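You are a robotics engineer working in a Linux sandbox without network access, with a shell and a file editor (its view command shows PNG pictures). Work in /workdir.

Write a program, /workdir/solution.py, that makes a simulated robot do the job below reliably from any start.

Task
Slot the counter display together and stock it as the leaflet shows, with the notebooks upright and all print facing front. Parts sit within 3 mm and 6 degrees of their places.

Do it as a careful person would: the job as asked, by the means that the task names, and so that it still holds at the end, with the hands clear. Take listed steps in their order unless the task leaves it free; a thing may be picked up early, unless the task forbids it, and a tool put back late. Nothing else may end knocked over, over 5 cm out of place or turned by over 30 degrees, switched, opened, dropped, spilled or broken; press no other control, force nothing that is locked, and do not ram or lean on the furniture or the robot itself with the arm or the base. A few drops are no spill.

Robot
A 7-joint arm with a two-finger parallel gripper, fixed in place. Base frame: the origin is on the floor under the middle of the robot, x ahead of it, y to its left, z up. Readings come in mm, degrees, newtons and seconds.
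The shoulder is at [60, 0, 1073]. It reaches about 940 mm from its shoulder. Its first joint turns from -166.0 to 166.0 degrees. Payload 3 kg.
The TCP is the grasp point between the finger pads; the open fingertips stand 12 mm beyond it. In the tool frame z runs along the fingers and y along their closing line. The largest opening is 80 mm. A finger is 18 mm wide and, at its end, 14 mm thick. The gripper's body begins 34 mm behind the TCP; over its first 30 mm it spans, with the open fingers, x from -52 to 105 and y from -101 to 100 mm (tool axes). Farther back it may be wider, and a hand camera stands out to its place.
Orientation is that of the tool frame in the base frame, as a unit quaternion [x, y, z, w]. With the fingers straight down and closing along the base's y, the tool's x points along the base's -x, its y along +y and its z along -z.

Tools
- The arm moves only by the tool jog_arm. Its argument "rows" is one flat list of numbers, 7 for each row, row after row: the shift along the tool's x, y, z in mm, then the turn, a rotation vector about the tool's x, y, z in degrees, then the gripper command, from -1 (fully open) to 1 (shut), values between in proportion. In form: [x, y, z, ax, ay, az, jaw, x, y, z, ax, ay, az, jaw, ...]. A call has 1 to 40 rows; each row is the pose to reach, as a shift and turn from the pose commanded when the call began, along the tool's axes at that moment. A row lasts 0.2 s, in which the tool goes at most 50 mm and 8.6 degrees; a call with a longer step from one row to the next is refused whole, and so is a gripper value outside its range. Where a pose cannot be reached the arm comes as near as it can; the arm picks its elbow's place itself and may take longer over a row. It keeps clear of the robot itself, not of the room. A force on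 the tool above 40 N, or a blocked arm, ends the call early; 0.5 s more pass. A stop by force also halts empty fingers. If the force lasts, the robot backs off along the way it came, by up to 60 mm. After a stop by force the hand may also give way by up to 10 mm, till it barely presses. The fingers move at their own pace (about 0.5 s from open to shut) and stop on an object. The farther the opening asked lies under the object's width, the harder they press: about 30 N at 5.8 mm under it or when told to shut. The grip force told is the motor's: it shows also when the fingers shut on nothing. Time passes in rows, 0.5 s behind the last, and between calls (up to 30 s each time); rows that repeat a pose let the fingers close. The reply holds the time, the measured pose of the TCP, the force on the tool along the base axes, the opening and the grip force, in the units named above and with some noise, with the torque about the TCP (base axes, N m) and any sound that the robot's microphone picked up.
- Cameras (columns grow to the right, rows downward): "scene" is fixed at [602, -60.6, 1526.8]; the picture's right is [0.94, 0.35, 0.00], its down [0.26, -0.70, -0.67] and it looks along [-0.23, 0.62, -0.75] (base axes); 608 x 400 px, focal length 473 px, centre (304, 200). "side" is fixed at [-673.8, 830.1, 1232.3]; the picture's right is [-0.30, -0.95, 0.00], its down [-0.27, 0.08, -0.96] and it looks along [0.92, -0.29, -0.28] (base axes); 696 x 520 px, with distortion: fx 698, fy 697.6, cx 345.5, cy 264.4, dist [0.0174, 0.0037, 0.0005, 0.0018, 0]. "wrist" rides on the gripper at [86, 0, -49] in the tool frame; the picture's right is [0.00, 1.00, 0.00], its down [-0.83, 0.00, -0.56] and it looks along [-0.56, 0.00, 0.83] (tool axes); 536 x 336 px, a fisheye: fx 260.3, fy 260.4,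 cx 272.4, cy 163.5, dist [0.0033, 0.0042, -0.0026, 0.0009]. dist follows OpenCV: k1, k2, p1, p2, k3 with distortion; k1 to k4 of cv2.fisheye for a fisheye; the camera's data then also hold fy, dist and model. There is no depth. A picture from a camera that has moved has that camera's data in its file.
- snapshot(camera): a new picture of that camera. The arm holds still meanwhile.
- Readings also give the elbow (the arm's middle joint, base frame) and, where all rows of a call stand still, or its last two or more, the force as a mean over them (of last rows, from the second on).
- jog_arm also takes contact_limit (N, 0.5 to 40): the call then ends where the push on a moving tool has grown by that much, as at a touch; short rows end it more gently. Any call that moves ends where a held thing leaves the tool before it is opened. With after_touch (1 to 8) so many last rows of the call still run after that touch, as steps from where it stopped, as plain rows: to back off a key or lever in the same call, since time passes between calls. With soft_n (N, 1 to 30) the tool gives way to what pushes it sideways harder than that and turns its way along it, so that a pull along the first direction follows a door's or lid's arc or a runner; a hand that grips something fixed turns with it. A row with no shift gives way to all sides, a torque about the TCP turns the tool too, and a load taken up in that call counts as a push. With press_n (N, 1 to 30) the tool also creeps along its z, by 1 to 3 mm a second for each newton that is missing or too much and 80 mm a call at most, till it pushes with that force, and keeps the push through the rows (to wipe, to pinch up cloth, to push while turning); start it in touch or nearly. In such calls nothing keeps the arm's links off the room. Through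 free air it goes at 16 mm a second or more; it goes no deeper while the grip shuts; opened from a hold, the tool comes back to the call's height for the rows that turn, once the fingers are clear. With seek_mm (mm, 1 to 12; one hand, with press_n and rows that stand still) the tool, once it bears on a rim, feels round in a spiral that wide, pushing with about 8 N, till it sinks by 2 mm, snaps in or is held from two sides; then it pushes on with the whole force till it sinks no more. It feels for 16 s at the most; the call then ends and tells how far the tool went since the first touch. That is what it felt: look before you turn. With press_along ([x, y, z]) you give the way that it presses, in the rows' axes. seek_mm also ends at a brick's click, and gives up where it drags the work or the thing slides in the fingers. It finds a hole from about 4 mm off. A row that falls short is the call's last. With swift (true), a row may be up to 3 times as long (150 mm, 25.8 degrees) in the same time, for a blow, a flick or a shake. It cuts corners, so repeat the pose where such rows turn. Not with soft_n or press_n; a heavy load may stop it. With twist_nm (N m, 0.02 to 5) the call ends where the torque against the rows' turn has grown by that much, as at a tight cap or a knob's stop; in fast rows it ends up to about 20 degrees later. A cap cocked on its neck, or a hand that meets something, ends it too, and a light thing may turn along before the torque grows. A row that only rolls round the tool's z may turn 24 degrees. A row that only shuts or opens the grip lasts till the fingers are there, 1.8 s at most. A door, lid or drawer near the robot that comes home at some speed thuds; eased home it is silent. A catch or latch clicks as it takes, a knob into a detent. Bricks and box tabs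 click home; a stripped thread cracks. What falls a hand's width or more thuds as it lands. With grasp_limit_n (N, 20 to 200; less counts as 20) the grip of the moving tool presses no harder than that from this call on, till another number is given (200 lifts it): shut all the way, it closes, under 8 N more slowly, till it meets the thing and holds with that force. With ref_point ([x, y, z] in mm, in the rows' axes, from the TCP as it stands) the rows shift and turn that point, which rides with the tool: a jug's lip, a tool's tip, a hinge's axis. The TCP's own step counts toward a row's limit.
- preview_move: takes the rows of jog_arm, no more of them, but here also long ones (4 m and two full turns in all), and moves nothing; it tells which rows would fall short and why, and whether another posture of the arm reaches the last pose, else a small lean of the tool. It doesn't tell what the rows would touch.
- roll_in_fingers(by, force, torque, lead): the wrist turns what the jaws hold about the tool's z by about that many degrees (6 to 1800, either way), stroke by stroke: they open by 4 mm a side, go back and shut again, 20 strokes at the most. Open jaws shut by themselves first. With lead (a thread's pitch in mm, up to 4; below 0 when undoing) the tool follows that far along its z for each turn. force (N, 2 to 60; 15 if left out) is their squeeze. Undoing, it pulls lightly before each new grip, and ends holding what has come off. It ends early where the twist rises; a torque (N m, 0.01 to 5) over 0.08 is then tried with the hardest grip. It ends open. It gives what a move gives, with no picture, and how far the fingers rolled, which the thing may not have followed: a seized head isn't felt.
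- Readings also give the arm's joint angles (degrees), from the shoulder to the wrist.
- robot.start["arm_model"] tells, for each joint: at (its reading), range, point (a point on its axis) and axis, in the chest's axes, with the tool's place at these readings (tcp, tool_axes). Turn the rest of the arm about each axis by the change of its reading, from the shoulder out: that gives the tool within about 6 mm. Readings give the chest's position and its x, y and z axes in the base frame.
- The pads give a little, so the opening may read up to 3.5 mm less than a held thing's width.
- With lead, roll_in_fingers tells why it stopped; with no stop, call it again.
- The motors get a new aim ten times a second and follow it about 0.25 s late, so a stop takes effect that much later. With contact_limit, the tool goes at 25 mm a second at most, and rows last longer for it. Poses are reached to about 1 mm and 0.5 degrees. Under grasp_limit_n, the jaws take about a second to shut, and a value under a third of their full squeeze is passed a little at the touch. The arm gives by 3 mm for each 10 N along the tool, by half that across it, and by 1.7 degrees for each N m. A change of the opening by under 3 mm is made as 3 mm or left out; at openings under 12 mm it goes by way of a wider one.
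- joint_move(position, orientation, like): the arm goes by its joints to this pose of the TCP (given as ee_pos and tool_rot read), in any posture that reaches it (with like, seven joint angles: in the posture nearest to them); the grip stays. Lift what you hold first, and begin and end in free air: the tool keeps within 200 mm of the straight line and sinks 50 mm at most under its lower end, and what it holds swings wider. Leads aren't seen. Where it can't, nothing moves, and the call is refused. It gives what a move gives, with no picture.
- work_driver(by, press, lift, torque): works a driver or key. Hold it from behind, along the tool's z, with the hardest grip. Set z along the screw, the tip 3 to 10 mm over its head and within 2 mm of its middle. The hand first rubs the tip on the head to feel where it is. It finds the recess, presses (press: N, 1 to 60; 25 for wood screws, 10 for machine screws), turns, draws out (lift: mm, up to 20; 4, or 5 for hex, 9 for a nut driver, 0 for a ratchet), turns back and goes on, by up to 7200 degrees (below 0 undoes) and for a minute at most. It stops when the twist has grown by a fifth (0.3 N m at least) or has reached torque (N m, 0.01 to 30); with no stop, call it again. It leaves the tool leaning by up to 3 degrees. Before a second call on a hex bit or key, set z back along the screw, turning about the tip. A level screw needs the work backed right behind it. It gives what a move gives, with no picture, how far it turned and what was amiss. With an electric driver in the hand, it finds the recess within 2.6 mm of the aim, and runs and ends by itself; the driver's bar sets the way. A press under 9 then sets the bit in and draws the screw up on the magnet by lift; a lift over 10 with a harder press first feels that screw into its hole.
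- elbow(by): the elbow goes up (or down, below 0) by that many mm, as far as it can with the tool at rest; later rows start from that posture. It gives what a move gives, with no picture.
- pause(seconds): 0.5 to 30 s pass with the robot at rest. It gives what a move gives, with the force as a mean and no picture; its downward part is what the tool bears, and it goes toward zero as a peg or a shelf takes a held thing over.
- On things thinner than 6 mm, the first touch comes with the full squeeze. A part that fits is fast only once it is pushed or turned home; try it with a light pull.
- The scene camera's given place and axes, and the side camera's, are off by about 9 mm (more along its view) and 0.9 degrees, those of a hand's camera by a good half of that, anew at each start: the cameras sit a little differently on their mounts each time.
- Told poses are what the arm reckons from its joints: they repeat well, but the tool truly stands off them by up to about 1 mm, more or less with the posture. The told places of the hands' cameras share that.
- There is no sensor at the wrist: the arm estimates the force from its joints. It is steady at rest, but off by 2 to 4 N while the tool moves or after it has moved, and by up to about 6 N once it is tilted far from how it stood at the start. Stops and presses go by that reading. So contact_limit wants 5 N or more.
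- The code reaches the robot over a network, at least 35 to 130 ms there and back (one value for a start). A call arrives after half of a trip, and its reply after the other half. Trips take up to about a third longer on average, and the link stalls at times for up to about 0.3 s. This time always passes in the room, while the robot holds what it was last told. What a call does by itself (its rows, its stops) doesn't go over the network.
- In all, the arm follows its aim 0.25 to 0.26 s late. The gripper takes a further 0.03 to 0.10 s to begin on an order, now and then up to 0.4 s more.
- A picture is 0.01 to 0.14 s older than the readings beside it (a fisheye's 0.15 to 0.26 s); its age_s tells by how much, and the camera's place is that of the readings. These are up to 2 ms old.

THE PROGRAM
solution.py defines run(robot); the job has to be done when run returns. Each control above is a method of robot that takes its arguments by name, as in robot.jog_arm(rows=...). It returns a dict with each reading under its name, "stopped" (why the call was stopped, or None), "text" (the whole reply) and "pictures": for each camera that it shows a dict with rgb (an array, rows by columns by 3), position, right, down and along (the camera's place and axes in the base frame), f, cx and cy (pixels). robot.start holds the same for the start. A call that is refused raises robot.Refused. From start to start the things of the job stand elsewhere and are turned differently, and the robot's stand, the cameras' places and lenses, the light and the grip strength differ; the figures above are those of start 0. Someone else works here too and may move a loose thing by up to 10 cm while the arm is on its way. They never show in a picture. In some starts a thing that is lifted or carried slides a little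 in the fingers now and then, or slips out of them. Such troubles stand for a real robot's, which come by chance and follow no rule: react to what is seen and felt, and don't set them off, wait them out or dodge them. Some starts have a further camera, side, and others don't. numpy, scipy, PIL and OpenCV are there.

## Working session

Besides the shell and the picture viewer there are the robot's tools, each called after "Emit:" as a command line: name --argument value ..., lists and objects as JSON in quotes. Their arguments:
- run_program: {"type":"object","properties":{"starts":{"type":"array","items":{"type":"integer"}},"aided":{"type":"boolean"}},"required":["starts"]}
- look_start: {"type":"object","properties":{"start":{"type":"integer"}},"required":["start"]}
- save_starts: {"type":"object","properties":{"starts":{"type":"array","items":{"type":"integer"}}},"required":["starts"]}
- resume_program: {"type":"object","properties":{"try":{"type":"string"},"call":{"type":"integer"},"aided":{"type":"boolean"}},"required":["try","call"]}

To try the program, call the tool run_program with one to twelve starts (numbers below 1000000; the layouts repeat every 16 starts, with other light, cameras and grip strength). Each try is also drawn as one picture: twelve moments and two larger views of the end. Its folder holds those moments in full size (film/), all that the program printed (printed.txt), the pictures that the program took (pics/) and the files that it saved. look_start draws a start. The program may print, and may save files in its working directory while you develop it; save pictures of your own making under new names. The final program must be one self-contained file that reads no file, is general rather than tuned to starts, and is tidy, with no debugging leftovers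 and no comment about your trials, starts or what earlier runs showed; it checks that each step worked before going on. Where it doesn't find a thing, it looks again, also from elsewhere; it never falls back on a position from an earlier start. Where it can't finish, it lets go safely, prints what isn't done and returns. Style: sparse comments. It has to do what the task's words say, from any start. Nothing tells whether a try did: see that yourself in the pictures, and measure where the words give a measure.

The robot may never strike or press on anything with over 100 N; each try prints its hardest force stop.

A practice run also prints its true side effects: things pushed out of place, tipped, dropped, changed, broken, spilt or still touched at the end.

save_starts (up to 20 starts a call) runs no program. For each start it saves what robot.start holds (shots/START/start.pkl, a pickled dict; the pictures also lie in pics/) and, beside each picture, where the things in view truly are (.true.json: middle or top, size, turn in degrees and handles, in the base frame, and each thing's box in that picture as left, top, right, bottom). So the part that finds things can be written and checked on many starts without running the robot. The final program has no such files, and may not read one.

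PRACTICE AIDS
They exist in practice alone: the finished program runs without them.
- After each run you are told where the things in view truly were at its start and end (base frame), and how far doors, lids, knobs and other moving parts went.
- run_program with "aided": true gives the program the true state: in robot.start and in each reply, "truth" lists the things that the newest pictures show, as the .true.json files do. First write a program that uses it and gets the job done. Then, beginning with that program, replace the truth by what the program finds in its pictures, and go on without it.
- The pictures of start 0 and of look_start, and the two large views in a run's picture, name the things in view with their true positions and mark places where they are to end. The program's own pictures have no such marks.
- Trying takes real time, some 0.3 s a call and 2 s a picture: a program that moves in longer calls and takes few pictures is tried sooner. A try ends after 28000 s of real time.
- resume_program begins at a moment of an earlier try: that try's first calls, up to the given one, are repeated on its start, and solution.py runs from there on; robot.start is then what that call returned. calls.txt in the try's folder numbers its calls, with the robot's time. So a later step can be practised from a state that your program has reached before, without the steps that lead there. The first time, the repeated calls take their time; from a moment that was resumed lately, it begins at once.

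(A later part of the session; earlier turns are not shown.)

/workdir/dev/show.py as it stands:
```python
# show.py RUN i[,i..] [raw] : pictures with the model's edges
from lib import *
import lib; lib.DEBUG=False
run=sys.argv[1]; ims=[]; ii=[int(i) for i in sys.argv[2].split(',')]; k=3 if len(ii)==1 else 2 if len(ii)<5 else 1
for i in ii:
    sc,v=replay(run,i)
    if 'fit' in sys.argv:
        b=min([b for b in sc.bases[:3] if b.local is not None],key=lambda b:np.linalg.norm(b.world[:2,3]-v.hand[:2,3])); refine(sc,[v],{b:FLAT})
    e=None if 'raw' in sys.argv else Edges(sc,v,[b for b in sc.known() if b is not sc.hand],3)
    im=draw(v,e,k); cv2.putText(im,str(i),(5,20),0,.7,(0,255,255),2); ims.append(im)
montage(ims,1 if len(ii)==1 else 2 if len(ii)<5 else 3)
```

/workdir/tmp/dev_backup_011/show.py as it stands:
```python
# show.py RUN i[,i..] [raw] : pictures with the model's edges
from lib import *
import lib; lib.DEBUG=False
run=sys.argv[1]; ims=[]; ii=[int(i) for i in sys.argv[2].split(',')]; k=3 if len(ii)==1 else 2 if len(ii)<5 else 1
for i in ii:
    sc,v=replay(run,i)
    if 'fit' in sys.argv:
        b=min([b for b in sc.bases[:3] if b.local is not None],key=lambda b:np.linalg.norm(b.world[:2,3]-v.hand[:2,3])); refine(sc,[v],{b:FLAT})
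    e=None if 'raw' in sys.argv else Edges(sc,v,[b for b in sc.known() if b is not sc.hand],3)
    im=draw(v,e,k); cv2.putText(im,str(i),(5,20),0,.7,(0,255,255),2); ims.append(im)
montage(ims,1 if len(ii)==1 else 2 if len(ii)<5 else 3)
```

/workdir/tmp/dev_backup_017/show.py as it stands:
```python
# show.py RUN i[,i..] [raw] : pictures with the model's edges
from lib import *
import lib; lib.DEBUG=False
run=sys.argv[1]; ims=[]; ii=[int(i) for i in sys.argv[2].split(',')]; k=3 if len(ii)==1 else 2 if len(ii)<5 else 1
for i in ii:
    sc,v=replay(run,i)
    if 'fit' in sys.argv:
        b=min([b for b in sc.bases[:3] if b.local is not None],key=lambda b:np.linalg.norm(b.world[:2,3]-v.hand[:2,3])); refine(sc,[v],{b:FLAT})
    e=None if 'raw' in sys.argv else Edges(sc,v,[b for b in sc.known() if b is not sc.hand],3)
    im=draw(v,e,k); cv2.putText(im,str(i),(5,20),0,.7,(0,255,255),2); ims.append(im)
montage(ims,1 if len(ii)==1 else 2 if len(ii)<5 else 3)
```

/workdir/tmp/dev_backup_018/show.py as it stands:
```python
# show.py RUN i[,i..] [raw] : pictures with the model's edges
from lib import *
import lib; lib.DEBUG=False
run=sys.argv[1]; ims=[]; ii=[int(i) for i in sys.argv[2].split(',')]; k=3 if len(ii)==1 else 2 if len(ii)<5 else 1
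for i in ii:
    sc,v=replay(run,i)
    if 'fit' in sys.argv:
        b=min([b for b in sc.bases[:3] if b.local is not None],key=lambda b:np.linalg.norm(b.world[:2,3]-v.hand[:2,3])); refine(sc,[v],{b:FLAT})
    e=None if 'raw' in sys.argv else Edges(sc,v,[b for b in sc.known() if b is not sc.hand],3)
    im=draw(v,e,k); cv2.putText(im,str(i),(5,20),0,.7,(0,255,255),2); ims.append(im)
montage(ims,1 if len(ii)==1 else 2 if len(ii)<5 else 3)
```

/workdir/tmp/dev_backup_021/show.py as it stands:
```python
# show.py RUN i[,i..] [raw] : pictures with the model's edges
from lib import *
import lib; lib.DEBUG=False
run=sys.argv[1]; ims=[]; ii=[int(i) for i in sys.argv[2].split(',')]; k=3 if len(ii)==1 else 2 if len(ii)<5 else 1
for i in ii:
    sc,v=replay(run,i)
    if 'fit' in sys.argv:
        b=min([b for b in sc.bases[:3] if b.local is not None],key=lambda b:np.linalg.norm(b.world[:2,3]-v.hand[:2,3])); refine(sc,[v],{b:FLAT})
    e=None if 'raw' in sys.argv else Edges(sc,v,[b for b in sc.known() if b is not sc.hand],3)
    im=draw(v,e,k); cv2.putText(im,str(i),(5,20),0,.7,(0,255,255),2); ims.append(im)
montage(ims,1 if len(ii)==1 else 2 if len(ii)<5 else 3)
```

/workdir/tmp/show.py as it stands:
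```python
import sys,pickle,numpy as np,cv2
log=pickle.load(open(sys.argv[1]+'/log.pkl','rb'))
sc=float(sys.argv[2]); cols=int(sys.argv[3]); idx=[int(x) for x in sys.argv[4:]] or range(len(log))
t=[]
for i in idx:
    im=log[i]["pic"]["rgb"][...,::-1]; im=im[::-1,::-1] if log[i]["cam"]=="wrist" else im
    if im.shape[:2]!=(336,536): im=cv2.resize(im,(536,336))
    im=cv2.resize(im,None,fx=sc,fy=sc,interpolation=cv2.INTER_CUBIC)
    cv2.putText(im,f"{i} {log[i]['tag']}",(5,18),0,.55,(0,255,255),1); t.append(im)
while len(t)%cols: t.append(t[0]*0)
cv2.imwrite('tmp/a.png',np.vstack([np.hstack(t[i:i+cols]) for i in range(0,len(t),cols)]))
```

```bash
cd /workdir/runs; grep -v "^track\|^fit\|^find\|^found\|^lens" 022_start5/notes.txt | sed -n '22,62p' | cut -c1-220; echo; grep -v "^track\|^fit\|^find\|^found\|^lens" 022_start9/notes.txt | sed -n '22,50p' | cut -c1-220; grep -h "^edge\|^scoop" 022*/notes.txt
```

```text
ee_pos: [226.9, 414.9, 1044.9]
tool_rot: [-0.556, 0.828, -0.035, -0.062
look 10 call 45 t 103.50 [227.30 414.75 1044.97]
elbow [-55.20 6.20 117.40 125.80 -16.30 58.20 -81.50] t: 109.6
ee_pos: [331.3, 445.3, 1045.1]
tool_rot: [0.969, -0.236, 0.07, 0.018]
w
look 11 call 49 t 109.60 [332.11 444.84 1045.26]
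elbow [-51.40 -7.20 117.80 120.40 7.60 48.40 -180.70] t: 115.2
ee_pos: [282.2, 537.5, 1044.8]
tool_rot: [0.85, 0.522, 0.06, -0.036]
wr
look 12 call 53 t 115.20 [282.38 537.47 1045.04]
loose 1.85 0.92 [0.00 -1.00 -0.00] [262.96 479.12 742.00]
elbow [-70.10 -9.60 73.90 118.50 27.10 83.40 39.00] t: 132.7
ee_pos: [527.1, 120.2, 1080.0]
tool_rot: [0.371, 0.903, 0.08, -0.199]
w
look 13 call 58 t 132.70 [527.49 119.61 1080.04]
elbow [26.30 -21.10 39.00 135.40 -11.40 69.30 -68.10] t: 140.9
ee_pos: [278.5, 365.3, 1079.5]
tool_rot: [0.903, -0.371, 0.199, 0.083]

look 14 call 62 t 140.90 [278.49 364.90 1079.61]
elbow [56.20 12.70 38.90 102.50 -23.60 88.20 -34.30] t: 145.1
ee_pos: [101.2, 543.1, 1079.7]
tool_rot: [0.903, -0.372, 0.201, 0.082]

look 15 call 65 t 145.10 [101.81 542.88 1079.94]
edge [0.00 -0.47 0.00 0.00 0.00 -0.07] 344.56 135.21
plan regrasp [0.00 -1.00 -0.00] [262.96 479.12 742.00] [-7.00 -10.80 24.00 0.00 127.28 127.28]
travel 335.00 2 2
look 16 call 69 t 157.10 [267.58 483.22 1074.62]
way 2 34.39
look 17 call 71 t 161.30 [267.57 483.16 766.21]
close [0.46 -0.00 0.16 0.00 0.03 -0.00] 0.98
taken [-0.29 -0.13 0.00 -0.01 0.20 -0.12] 28.80 [51.00 33.20 13.10 128.50 -21.00 20.40 -140.50]
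travel 67.91 2 2
look 18 call 78 t 177.00 [14.89 540.26 806.76]
way 2 25.58
down [-0.15 -0.05 0.33 0.24 0.22 -0.01] [0.40 0.30 2.40]

elbow [50.90 -12.80 -45.00 126.50 10.90 78.20 49.10] t: 113.8
ee_pos: [493.8, 84.6, 1079.7]
tool_rot: [0.373, 0.902, 0.083, -0.2]
wri
look 13 call 51 t 113.80 [493.10 85.23 1079.68]
look 14 call 54 t 120.70 [246.13 333.89 1080.07]
look 15 call 56 t 123.60 [69.14 507.69 1080.02]
edge [-0.00 1.67 0.00 0.00 0.00 -0.20] 294.75 134.89
plan regrasp [-0.00 -1.00 -0.00] [536.03 484.57 742.00] [0.00 -10.80 45.00 -69.28 -69.28 -69.28]
travel 335.00 2 2
look 16 call 60 t 135.60 [524.39 493.14 1074.96]
way 2 20.50
look 17 call 62 t 140.40 [524.14 491.44 766.11]
close [0.17 -0.00 -0.10 -0.00 0.00 -0.00] 0.86
taken [-0.07 0.16 0.18 -0.03 -0.04 0.18] 27.60 [59.10 50.40 -13.90 93.70 17.60 38.00 -106.90]
travel 157.62 2 2
heard 68 [heard: thud]
trouble the side board has slipped out of the fingers
elbow [68.70 2.50 -43.90 120.60 11.30 57.40 85.60] t: 165.5
ee_pos: [549.6, 253.5, 1045.1]
tool_rot: [0.549, 0.833, 0.041, -0.055]

look 18 call 73 t 165.50 [549.26 254.10 1044.97]
TRUTH 18 divider off [1.20 -3.20 0.50] tilt 4
elbow [69.20 -9.10 -49.40 127.70 -6.90 66.70 5.60] t: 171.3
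ee_pos: [512.6, 150.4, 1044.9]
tool_rot: [-0.159, 0.985, -0.01, -0.072]
look 19 call 77 t 171.30 [512.12 150.83 1045.06]
elbow [63.50 4.00 -52.40 119.80 -6.00 58.10 -89.20] t: 176.9
edge [0.00 0.13 0.00 0.00 0.00 -0.13] 342.23 135.03
edge [0.00 -0.93 0.00 0.00 0.00 -0.24] 393.48 135.04
scoop [35.40 26.10 -30.70 138.20 109.90 34.40 -49.30] [250.20 82.90 1326.00] [256.89 16.45 1333.56] 488.23
edge [0.00 0.27 0.00 0.00 0.00 -0.18] 344.63 135.02
scoop [73.00 30.00 27.50 129.90 -94.50 39.40 46.20] [87.90 222.90 1310.10] [20.31 211.24 1319.44] 532.30
scoop [83.60 27.80 16.50 130.10 -92.40 34.70 46.80] [61.00 219.10 1316.10] [20.57 210.55 1320.07] 531.80
scoop [75.10 29.30 25.30 130.30 -94.60 38.40 46.50] [82.00 222.10 1311.90] [20.49 210.53 1320.08] 530.89
scoop [64.60 32.30 36.00 130.60 -97.40 43.50 45.70] [113.10 224.20 1304.10] [21.02 210.26 1320.38] 530.84
scoop [91.30 27.10 8.70 129.90 -89.60 31.30 46.60] [43.00 216.00 1317.00] [19.84 210.92 1319.64] 532.56
edge [0.00 -1.07 0.00 0.00 0.00 -0.15] 393.10 134.99
edge [0.00 -0.47 0.00 0.00 0.00 -0.07] 344.56 135.21
scoop [80.70 28.70 15.40 128.40 -83.90 27.60 35.60] [73.90 222.00 1311.90] [30.75 215.86 1316.88] 539.12
scoop [77.80 29.20 18.60 128.40 -84.40 29.10 35.90] [81.10 222.80 1311.10] [30.24 215.70 1316.96] 538.27
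scoop [68.10 31.40 28.70 128.20 -88.10 33.80 36.30] [108.00 225.00 1305.10] [30.34 215.77 1316.91] 539.42
scoop [74.60 29.90 22.00 128.30 -85.20 30.80 35.80] [89.10 223.90 1308.90] [29.70 216.03 1316.60] 538.69
scoop [67.00 31.70 29.80 128.30 -88.70 34.40 36.40] [111.00 224.90 1303.90] [30.29 215.93 1316.76] 538.61
edge [-0.00 1.67 0.00 0.00 0.00 -0.20] 294.75 134.89
```

```bash
cd /workdir/dev; grep "^look\|^plan\|^scoop\|^expected\|^missed\|^TRUTH\|^heard" ../runs/022_start5/notes.txt | sed -n '20,36p' | cut -c1-170; python show.py 022_start5 24,25 raw; cp /workdir/tmp/a.png /workdir/tmp/b.png; grep "^look\|^plan\|^scoop\|^expected\|^missed\|^TRUTH\|^heard\|^taken\|^slide\|^toe\|^insert" ../runs/022_start13/notes.txt | sed -n '20,56p' | cut -c1-170
```

```text
look 18 call 78 t 177.00 [14.89 540.26 806.76]
look 19 call 85 t 192.50 [-73.25 531.16 1045.21]
look 20 call 88 t 197.30 [18.11 471.05 1044.43]
look 21 call 91 t 202.20 [95.13 545.74 1044.01]
look 22 call 94 t 207.10 [11.13 606.39 1044.59]
expected 0.82 [-0.24 -0.71 0.28 0.62 -0.33 0.10]
plan scoop [-0.00 -1.00 0.00] [10.79 545.22 742.00] 
look 23 call 98 t 215.50 [1.51 536.14 1074.74]
look 24 call 100 t 219.60 [1.50 535.73 789.46]
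TRUTH 24 low cross board off [-16.10 0.00 -25.30] tilt 90
scoop [80.70 28.70 15.40 128.40 -83.90 27.60 35.60] [73.90 222.00 1311.90] [30.75 215.86 1316.88] 539.12
look 25 call 102 t 227.90 [16.45 550.92 774.32]
missed 0.00
look 26 call 107 t 239.10 [-62.49 541.99 1044.86]
look 27 call 110 t 244.00 [26.11 479.53 1044.56]
look 28 call 113 t 248.90 [105.97 553.78 1044.90]
look 29 call 116 t 253.80 [22.34 615.84 1044.74]
look 17 call 65 t 151.10 [506.37 511.25 766.08]
taken [0.21 -0.81 0.15 -0.22 0.38 0.08] 33.10 [62.80 50.80 -15.40 93.10 18.80 38.80 94.20]
look 18 call 72 t 169.00 [604.57 78.74 897.49]
look 19 call 79 t 186.00 [574.17 148.72 1044.83]
TRUTH 19 blue notebook off [0.40 2.90 -0.60] tilt 0
look 20 call 82 t 190.80 [516.88 56.11 1044.78]
look 21 call 85 t 195.70 [594.63 -19.34 1045.66]
look 22 call 88 t 200.30 [651.88 69.00 1044.27]
expected 0.94 [0.63 -0.79 1.40 0.29 -0.89 -0.59]
plan scoop [0.00 -1.00 -0.00] [590.81 64.34 742.00] 
look 23 call 93 t 211.90 [548.15 41.04 1075.29]
look 24 call 95 t 215.80 [547.38 40.32 790.68]
scoop [35.40 26.10 -30.70 138.20 109.90 34.40 -49.30] [250.20 82.90 1326.00] [256.89 16.45 1333.56] 488.23
look 25 call 98 t 227.20 [579.42 73.48 818.80]
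TRUTH 25 divider off [0.70 -39.00 -22.50] tilt 41
taken [0.22 -1.02 0.75 -0.47 -0.42 0.03] 33.30 [37.70 24.30 -29.50 134.30 104.60 31.10 -40.40]
look 26 call 104 t 240.70 [628.91 234.36 932.99]
TRUTH 26 divider off [-0.80 -0.10 -1.70] tilt 0
look 27 call 106 t 242.50 [627.63 236.00 901.52]
toe [0 0] [0.56 -0.51 16.98] [-2.90 -1.00 1.00]
toe [1.20 0] [1.90 -0.23 16.54] [-1.50 -0.40 0.10]
toe [-1.20 0] [-0.65 -0.73 16.65] [-0.60 -0.20 -1.10]
toe [0 1] [1.52 1.37 17.20] [-1.60 -1.30 1.90]
toe [0 -1] [-0.61 -3.67 5.76] [-0.90 -3.30 -0.10]
insert [-0.61 -3.67] [-0.47 -3.55 1.68] [-0.12 0.04 0.18] [-2.40 -1.60 0.80]
look 28 call 134 t 314.10 [575.47 319.29 1045.23]
TRUTH 28 book holder off [0.50 -3.70 -0.00] tilt 0; side board off [1.20 -3.00 -0.00] tilt 0; side board off [0.40 -3.50 0.10] tilt 0; green notebook off [0.80 -4.00 -0.5
look 29 call 137 t 318.80 [546.69 214.00 1044.98]
look 30 call 140 t 323.70 [642.34 164.93 1045.18]
look 31 call 143 t 328.30 [672.58 264.10 1045.61]
expected 0.78 [-2.88 -3.63 -0.32 -0.30 0.15 0.18]
plan ready book holder [-0.00 -0.00 1.00]
```

View /workdir/tmp/b.png

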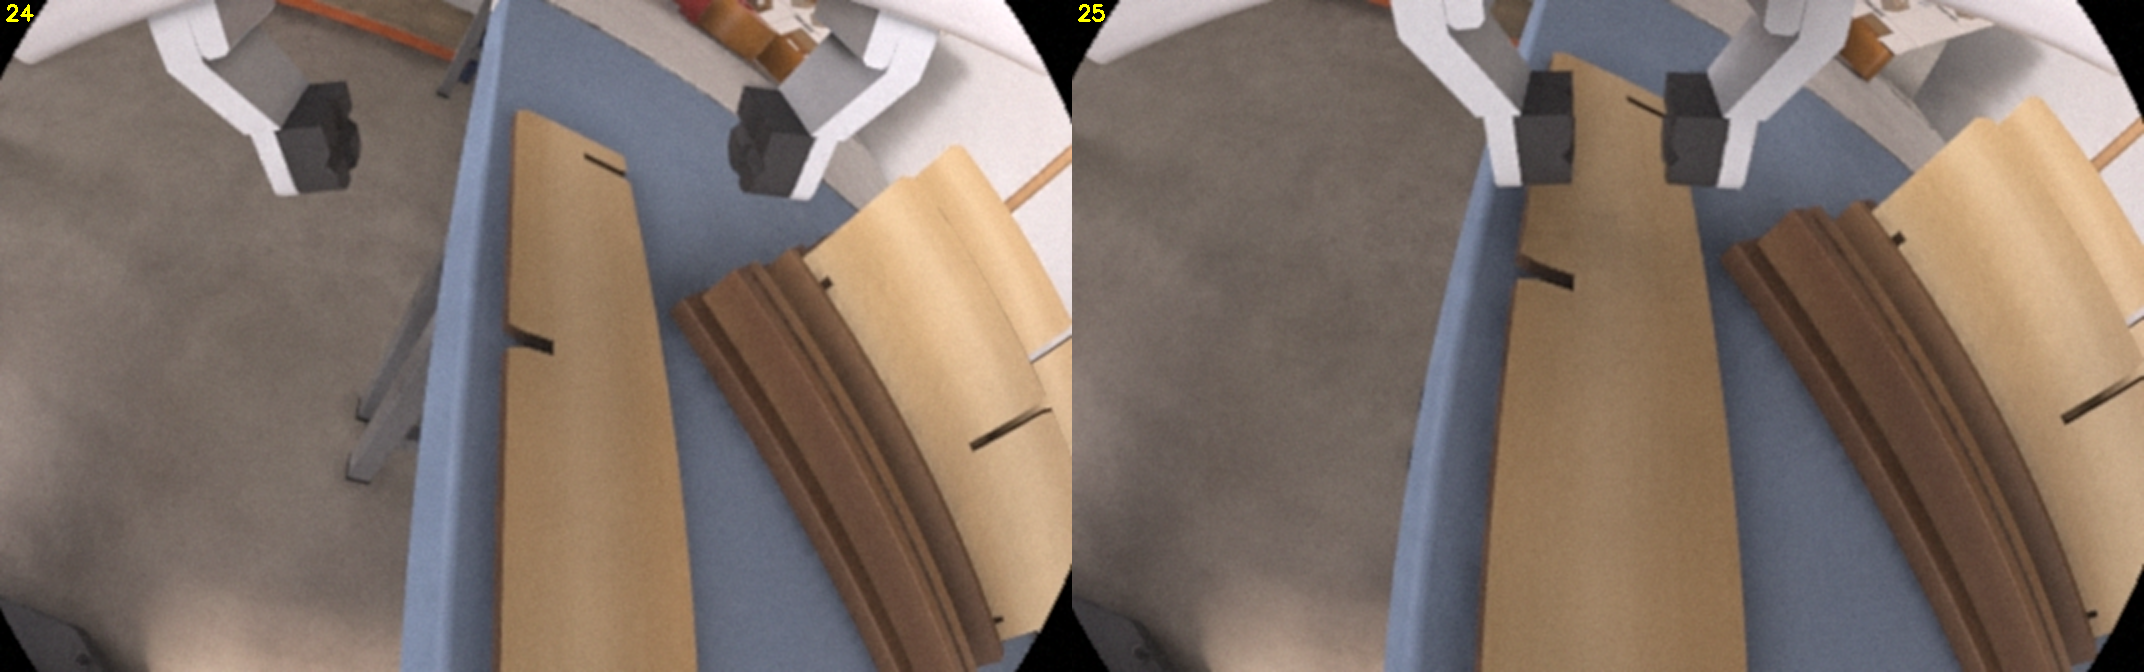

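```bash
cd /workdir/dev; grep "^look\|^plan\|^scoop\|^expected\|^missed\|^TRUTH\|^heard" ../runs/022_start5/notes.txt | sed -n '44,58p' | cut -c1-170; echo;  grep "^look\|^plan\|^scoop\|^expected\|^missed\|^TRUTH\|^heard\|^taken\|^trouble\|^travel" ../runs/022_start15/notes.txt | sed -n '20,75p' | cut -c1-170
```

```text
look 34 call 139 t 307.90 [17.22 471.07 1045.28]
look 35 call 142 t 312.60 [95.79 545.35 1044.09]
look 36 call 145 t 317.50 [9.95 605.21 1044.94]
expected 0.83 [-1.36 -0.64 0.58 0.53 0.07 0.04]
plan scoop [-0.00 -1.00 0.00] [11.23 544.35 742.00] 
look 37 call 149 t 325.70 [2.69 535.26 1074.43]
look 38 call 151 t 329.90 [0.67 535.12 789.29]
scoop [77.80 29.20 18.60 128.40 -84.40 29.10 35.90] [81.10 222.80 1311.10] [30.24 215.70 1316.96] 538.27
look 39 call 153 t 338.20 [16.61 549.76 774.76]
TRUTH 39 low cross board off [0.60 0.00 -34.20] tilt 90
missed 0.00
look 40 call 158 t 349.30 [-62.76 541.70 1045.44]
look 41 call 161 t 354.00 [26.23 479.40 1045.27]
look 42 call 164 t 358.70 [106.98 553.40 1043.62]
look 43 call 167 t 363.70 [22.48 614.39 1044.01]

look 15 call 54 t 126.90 [104.87 540.12 1080.79]
plan regrasp [-0.00 -1.00 -0.00] [619.15 150.86 742.00] [-7.46 -10.80 37.00 0.00 127.28 127.28]
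travel 335.00 2 2
look 16 call 58 t 142.00 [625.90 156.57 1073.88]
look 17 call 60 t 146.20 [624.11 155.57 765.96]
taken [-0.49 -0.28 -0.18 0.11 0.40 0.08] 25.40 [12.50 37.80 2.50 117.00 -4.10 25.10 -195.60]
travel 158.06 2 2
heard 66 [heard: thud]
trouble the medium cross board has slipped out of the fingers
look 18 call 70 t 174.80 [531.16 326.63 1045.53]
look 19 call 73 t 179.60 [507.53 219.26 1044.90]
look 20 call 76 t 184.70 [605.25 173.35 1044.92]
look 21 call 79 t 189.60 [630.71 274.19 1044.11]
plan slide [0.00 -1.00 0.00] [596.21 207.86 742.00] [0.00 -14.20 37.00 -69.28 -69.28 -69.28]
travel 335.00 2 2
look 22 call 83 t 207.70 [596.01 207.82 1074.95]
look 23 call 85 t 211.90 [595.27 209.27 776.31]
look 24 call 93 t 236.90 [492.42 139.54 1045.15]
look 25 call 96 t 241.60 [435.36 47.15 1044.38]
look 26 call 99 t 246.50 [512.96 -29.54 1045.12]
look 27 call 103 t 252.10 [569.96 58.59 1045.42]
expected 0.92 [13.69 -0.22 -13.37 0.47 -17.88 -0.17]
plan regrasp [0.00 -1.00 0.00] [519.24 68.79 742.00] [6.46 -10.80 37.00 0.00 127.28 127.28]
travel 335.00 2 2
look 28 call 108 t 264.60 [513.56 72.12 1074.47]
TRUTH 28 blue notebook off [1.30 -2.10 -0.60] tilt 0
look 29 call 110 t 268.70 [512.54 72.16 767.43]
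taken [0.01 -0.69 0.36 -0.20 0.11 0.25] 25.40 [25.10 27.10 -11.60 141.60 24.80 12.50 -162.30]
travel 158.53 2 2
look 30 call 117 t 289.40 [8.82 554.72 897.51]
look 31 call 124 t 306.20 [-69.54 536.37 1044.65]
look 32 call 127 t 311.10 [21.23 477.02 1044.18]
look 33 call 130 t 316.10 [99.62 550.06 1044.11]
look 34 call 133 t 321.00 [14.10 611.41 1045.37]
expected 0.82 [-0.40 -0.41 0.03 0.82 0.13 0.04]
plan scoop [-0.00 -1.00 0.00] [14.69 550.89 742.00] 
travel 335.00 2 2
look 35 call 137 t 329.00 [-7.63 528.53 1075.13]
look 36 call 139 t 333.10 [-8.75 527.67 791.03]
scoop [73.00 30.00 27.50 129.90 -94.50 39.40 46.20] [87.90 222.90 1310.10] [20.31 211.24 1319.44] 532.30
look 37 call 142 t 343.30 [15.93 552.30 793.61]
TRUTH 37 medium cross board off [-0.10 0.00 -37.10] tilt 90
missed 0.00
trouble the medium cross board was missed
look 38 call 148 t 355.10 [-56.91 551.25 1044.67]
look 39 call 151 t 360.10 [31.92 488.10 1044.64]
look 40 call 154 t 365.00 [111.76 560.93 1045.65]
look 41 call 158 t 370.60 [29.42 624.06 1044.67]
expected 0.48 [-1.83 14.27 -32.10 -8.56 2.32 1.34]
plan regrasp [0.00 -1.00 0.00] [41.15 577.55 742.00] [6.46 -10.80 37.00 0.00 127.28 127.28]
travel 335.00 2 2
look 42 call 162 t 389.90 [36.08 582.82 1075.38]
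TRUTH 42 medium cross board off [-0.30 0.00 0.50] tilt 90
look 43 call 164 t 394.00 [34.76 581.88 765.89]
taken [-0.94 0.07 -0.20 -0.16 0.42 0.26] 24.60 [76.30 39.00 14.60 116.90 -21.10 26.70 -27.70]
travel 67.89 2 2
```

```bash
cd /workdir/dev; wc -l p*.py; cat p1_geo.py
```

```text
   311 p1_geo.py
   197 p2_vis.py
   137 p3_find.py
   234 p3_loose.py
   223 p4_arm.py
   537 p5_job.py
   469 p6_rescue.py
    47 p7_run.py
  2155 total
"""Slots the counter display together and stocks it, guided by the wrist camera.

Lengths are mm and angles degrees. A part's own frame has x along its width, y through
its thickness (print faces -y) and z up from its foot.
"""
import functools
import itertools

import cv2
import numpy as np
from scipy.ndimage import gaussian_filter1d
from scipy.spatial import ConvexHull, cKDTree
from scipy.spatial.transform import Rotation

TABLE = 740.0
SHOULDER = np.array([60.0, 0.0, 1073.0])

# Colours as they look beside the table's, which gives the white balance.
COLOURS = {
    "table": (110, 114, 126), "plinth": (190, 172, 160), "slot": (55, 47, 43), "face": (205, 165, 124),
    "edge": (116, 86, 66), "holder": (86, 63, 50), "orange": (245, 155, 70), "post": (185, 143, 113),
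    "green": (72, 145, 100), "blue": (70, 92, 168), "red": (172, 46, 84), "black": (60, 56, 61),
    "pages": (190, 174, 178), "paper": (225, 205, 198), "pad": (60, 57, 58), "finger": (190, 182, 184),
}
MATERIALS = list(COLOURS)
PALETTE = np.array(list(COLOURS.values()), np.float32)


# ---------------------------------------------------------------- poses

def pose(shift=(0, 0, 0), turn=(0, 0, 0)):
    m = np.eye(4)
    m[:3, :3] = Rotation.from_rotvec(np.asarray(turn, float), degrees=True).as_matrix()
    m[:3, 3] = shift
    return m


def standing(x, y, z, yaw=0.0):
    return pose((x, y, z), (0, 0, yaw))


def shifted(m, x=0.0, y=0.0, z=0.0):
    return pose((x, y, z)) @ m


def inverse(m):
    return np.linalg.inv(m)


def carry(m, points):
    return np.asarray(points, float) @ m[:3, :3].T + m[:3, 3]


def twist(m):
    return np.r_[m[:3, 3], Rotation.from_matrix(m[:3, :3]).as_rotvec(degrees=True)]


def heading(m):
    return np.degrees(np.arctan2(m[1, 0], m[0, 0]))


def bearing(p):
    return np.degrees(np.arctan2(p[1] - SHOULDER[1], p[0] - SHOULDER[0]))


def radius(p):
    return np.hypot(p[0] - SHOULDER[0], p[1] - SHOULDER[1])


def polar(azimuth, r, z):
    a = np.radians(azimuth)
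    return np.array([SHOULDER[0] + r * np.cos(a), SHOULDER[1] + r * np.sin(a), z])


def wrap(angle):
    return (angle + 180) % 360 - 180


def unit(v):
    return v / (np.linalg.norm(v, axis=-1, keepdims=True) + 1e-9)


# ---------------------------------------------------------------- shapes

class Solid:
    """A convex piece; its faces across y have one material, the others another."""
    PLANES = 14

    def __init__(self, corners, face, rim=None):
        self.corners = np.array(corners, float)
        equations = ConvexHull(self.corners).equations
        planes = equations[np.unique(equations.round(3) + 0.0, axis=0, return_index=True)[1]]
        on = np.abs(self.corners @ planes[:, :3].T + planes[:, 3]) < 1e-3
        self.edges = [(self.corners[i], self.corners[j])
                      for i, j in itertools.combinations(range(len(on)), 2) if (on[i] & on[j]).sum() > 1]
        self.planes = planes[np.arange(self.PLANES) % len(planes)]
        self.material = np.where(np.abs(self.planes[:, 1]) > 0.99, MATERIALS.index(face), MATERIALS.index(rim or face))


def plate(outline, y=(-2, 2), face="face", rim="edge"):
    return Solid([(x, side, z) for x, z in outline for side in y], face, rim)


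def block(x, y, z, face, rim=None):
    return Solid(list(itertools.product(x, y, z)), face, rim)


def peg(x, y, rings, material, sides=12):
    turns = (np.arange(sides) + 0.5) * 2 * np.pi / sides
    return Solid([(x + r * np.cos(a), y + r * np.sin(a), z) for r, z in rings for a in turns], material)


def mirrored(outline):
    return [[(side * x, z) for x, z in outline] for side in (-1, 1)]


SLOT_X, SLOT_Y, HOLE_X, HOLE_Y, PLINTH_TOP = 90.0, -13.0, 60.0, 32.0, 22.0
PITCH, GAP = 17.0, 2.25
POST_Y = 5.75
GROOVES = -90, -35, 25, 90


def plinth_shape():
    top = (PLINTH_TOP, PLINTH_TOP + 0.02)
    solids = [block((-112, 112), (-55, 55), (0, PLINTH_TOP), "plinth")]
    for s in (-1, 1):
        solids += [block((s * 5, s * 84), (-9.5, 0.5), (PLINTH_TOP, 52), "plinth"),
                   block((s * SLOT_X - 2.3, s * SLOT_X + 2.3), (SLOT_Y - 25.3, SLOT_Y + 25.3), top, "slot"),
                   peg(s * HOLE_X, HOLE_Y, [(4.3, z) for z in top], "slot")]
    return solids


def side_shape():
    a, b = PITCH - GAP, PITCH + GAP
    return [plate(outline) for outline in (
        [(-23.5, 0), (23.5, 0), (25, 1.5), (25, 14), (-25, 14), (-25, 1.5)],
        [(-34, 14), (34, 14), (34, 34), (-34, 34)],
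        [(-34, 34), (-b, 34), (-b, 68), (-b - 1, 72.6), (-34, 52)],
        [(-a, 34), (-GAP, 34), (-GAP, 93), (-GAP - 1, 98), (1 - a, 82.4), (-a, 76)],
        [(GAP, 34), (a, 34), (a, 113), (a - 1, 118), (10, 118), (GAP + 1, 107.9), (GAP, 102)],
        [(b, 34), (34, 34), (34, 118), (b + 1, 118), (b, 113)])]


def cross_shape(height):
    a, b = SLOT_X - GAP, SLOT_X + GAP
    outlines = [[(1 - a, 0), (a - 1, 0), (a, 4), (a, 20), (-a, 20), (-a, 4)],
                [(-104, 20), (104, 20), (104, 36), (-104, 36)]]
    outlines += mirrored([(b + 1, 0), (104, 0), (104, 20), (b, 20), (b, 4)])
    outlines += mirrored([(GAP, 36), (104, 36), (104, height - 5), (99, height), (GAP + 1, height), (GAP, height - 4)])
    return [plate(outline) for outline in outlines]


def divider_shape():
    a, b = PITCH - GAP, PITCH + GAP
    outlines = [[(-30, 16), (30, 16), (30, 105), (0, 105), (-30, 40)]]
    outlines += mirrored([(b + 1, 0), (30, 0), (30, 16), (b, 16), (b, 4)])
    outlines += mirrored([(GAP + 1, 0), (a - 1, 0), (a, 4), (a, 16), (GAP, 16), (GAP, 4)])
    return [plate(outline) for outline in outlines]


def notebook_shape(colour):
    layers = ((-4.05, -3.7), colour), ((-3.7, 3.7), "pages"), ((3.7, 4.05), colour)
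    return [block((-34.5, 40.3), y, (0, 127), material) for y, material in layers]


def header_shape():
    solids = [block((-95, 95), (-2 - POST_Y, 2 - POST_Y), (178, 244), "orange")]
    for x in (-HOLE_X, HOLE_X):
        solids += [peg(x, 0, [(3.9, 4), (3.9, 214)], "post", 8), peg(x, 0, [(2, 0), (3.9, 4)], "post", 8)]
    return solids


def holder_shape(widths):
    solids = [block((-112, 112), (-110, 110), (0, 8), "holder")]
    for y, width in zip(GROOVES, widths):
        solids += [block((-108, 108), (y + s * width / 2, y + s * (width / 2 + 8)), (8, 24), "holder") for s in (-1, 1)]
    return solids


def leaflet_shape():
    lean = pose(turn=(-30, 0, 0))
    return [Solid(carry(lean, list(itertools.product((-213, 213), (0, 3), (0, 305)))), "paper")]


def finger_shape(opening):
    solids, g = [], opening / 2
    for s in (-1, 1):
        shank = ((8.1, -6), (15, -6), (18, -21), (27, -21), (18, -40), (27, -40))
        solids += [block((-8.45, 8.45), (s * g, s * (g + 9.4)), (-5.95, 9.45), "pad"),
                   block((-8.45, 8.45), (s * (g + 9.4), s * (g + 14)), (-5.95, 9.45), "finger"),
                   Solid([(x, s * (g + y), z) for x in (-8.45, 8.45) for y, z in shank[:4]], "finger"),
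                   Solid([(x, s * (g + y), z) for x in (-10, 10) for y, z in shank[2:]], "finger")]
    return solids


class Body:
    """A rigid thing, posed in its parent's frame. It may stand off its rest pose by about play."""

    def __init__(self, name, solids, parent=None, rest=None, play=(0.6, 0.3, 0.2, 1.5, 0.2, 0.2)):
        self.name, self.play, self.colour = name, play, MATERIALS[solids[0].material[np.abs(solids[0].planes[:, 1]).argmax()]]
        self.put(parent, rest)
        self.reshape(solids)

    def put(self, parent, rest):
        self.parent, self.rest, self.local = parent, rest, rest

    def reshape(self, solids):
        self.solids = solids
        self.planes = np.array([s.planes for s in solids])
        self.material = np.array([s.material for s in solids])
        self.corners = np.vstack([s.corners for s in solids])
        self.middle = (self.corners.min(0) + self.corners.max(0)) / 2
        self.slab = self.corners  # what the fingers can hold
        self.edges = np.array([(a, b) for s in solids for a, b in s.edges if np.linalg.norm(b - a) > 1.5])
        self.skin = self.surface()

    def edge_points(self, eye, spacing, near):
        """Points along the edges with their directions, about spacing radians apart as seen from eye or from near."""
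        a, b = self.edges[:, 0], self.edges[:, 1]
        eye = carry(inverse(self.world), eye)
        angle = np.minimum(np.linalg.norm(unit(a - eye) - unit(b - eye), axis=1), np.linalg.norm(a - b, axis=1) / near) / spacing
        count = np.where(angle > 0.3, np.ceil(angle).astype(int) + 1, 0)
        edge = np.repeat(np.arange(len(a)), count)
        share = (np.arange(len(edge)) - (np.cumsum(count) - count)[edge] + 1) / (count[edge] + 1)
        return a[edge] + share[:, None] * (b - a)[edge], unit(b - a)[edge]

    def surface(self, spacing=7.0):
        points = []
        for solid in self.solids:
            for a, b, c in solid.corners[ConvexHull(solid.corners).simplices]:
                n, m = (int(np.linalg.norm(d - a) / spacing * 2) + 1 for d in (b, c))
                u, v = np.meshgrid(np.linspace(0, 1, n + 1), np.linspace(0, 1, m + 1))
                points.append((a + u[..., None] * (b - a) + v[..., None] * (c - a))[u + v < 1.001])
        points = np.vstack(points)
        return points[np.unique(np.floor(points / spacing), axis=0, return_index=True)[1]]

    @property
    def world(self):
        return self.local if self.parent is None else self.parent.world @ self.local

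    def within(self, other):
        return self is other or (self.parent is not None and self.parent.within(other))


def cast(bodies, origin, rays):
    """Follows unit rays to the first surface: its distance, body, material and normal."""
    down = np.minimum(rays[:, 2], -1e-3)
    depth = (TABLE - origin[2]) / down
    owner, material = np.full(len(rays), -1), np.zeros(len(rays), int)
    normal = np.tile([0.0, 0.0, 1.0], (len(rays), 1))
    for index, body in enumerate(bodies):
        m = body.world
        start, along = carry(inverse(m), origin), rays @ m[:3, :3] + 1e-12
        t0, t1 = (body.corners.min(0) - start) / along, (body.corners.max(0) - start) / along
        near = np.flatnonzero(np.maximum(np.minimum(t0, t1).max(1), 0) <= np.maximum(t0, t1).min(1))
        if not len(near):
            continue
        slope = np.einsum("ni,spi->nsp", along[near], body.planes[..., :3])
        t = -(body.planes[..., :3] @ start + body.planes[..., 3]) / slope
        entries = np.where(slope < 0, t, -np.inf)
        entry = entries.max(2)
        entry[(entry <= 0) | (entry > np.where(slope > 0, t, np.inf).min(2))] = np.inf
        solid, row = entry.argmin(1), np.arange(len(near))
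        first = entry[row, solid] < depth[near]
        hit, solid, row = near[first], solid[first], row[first]
        face = entries[row, solid].argmax(1)
        depth[hit], owner[hit], material[hit] = entry[row, solid], index, body.material[solid, face]
        normal[hit] = body.planes[solid, face, :3] @ m[:3, :3].T
    return depth, owner, material, normal


class Scene:
    """What is known of the work place."""

    def __init__(self):
        self.plinth = Body("plinth", plinth_shape())
        self.book_holder = Body("book holder", holder_shape((4.8, 4.8, 9.6, 9.6)))
        self.board_holder = Body("board holder", holder_shape((4.8, 4.8, 4.8)) + [block((-80, 80), (75.5, 105), (8, 40), "holder")])
        self.leaflet = Body("leaflet", leaflet_shape())
        self.hand, self.opening, self.table = Body("hand", finger_shape(0)), -1, None
        books, boards = self.book_holder, self.board_holder
        self.sides = [Body("side board", side_shape(), books, standing(x, -90, 8)) for x in (-58, 58)]
        self.divider = Body("divider", divider_shape(), books, standing(0, -35, 8))
        self.notebooks = [Body(colour + " notebook", notebook_shape(colour), books, standing(x, y, 8), (1.5, 1, 0.2, 1.5, 0.2, 1))
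                          for colour, x, y in (("green", -57, 25), ("blue", 57, 25), ("black", -57, 90), ("red", 57, 90))]
        self.boards = [Body(name + " cross board", cross_shape(height), boards, standing(0, y, 8))
                       for name, height, y in (("low", 48, -90), ("medium", 74, -35), ("tall", 100, 25))]
        self.header = Body("header", header_shape(), boards, standing(0, 90, 8), (1, 1, 1, 1.5, 0.3, 0.5))
        self.header.slab = self.header.solids[0].corners
        for book in self.notebooks:
            book.slab = block((-38.1, 38.1), (-4.05, 4.05), (0, 127), "pages").corners
        self.parts = self.sides + self.boards + [self.divider] + self.notebooks + [self.header]
        self.bases = [self.plinth, books, boards, self.leaflet]

    def set_hand(self, where, opening):
        if opening != self.opening:
            self.hand.reshape(finger_shape(opening))
            out = np.abs(self.hand.edges[..., 1]).max(1) - opening / 2
            self.hand.edges = self.hand.edges[(out > 1) & (out < 10)]  # only the pads' outer edges are sharp
            self.opening = opening
        self.hand.local = where

    def known(self):
        return [b for b in self.bases + self.parts + [self.hand]
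                if b.local is not None and (b.parent is None or b.parent.local is not None)]

    def others(self, thing):
        return [b for b in self.known() if not (b.within(thing) or b.within(self.hand))]

    def group(self, base):
        return [b for b in self.bases + self.parts if b.within(base)]
```

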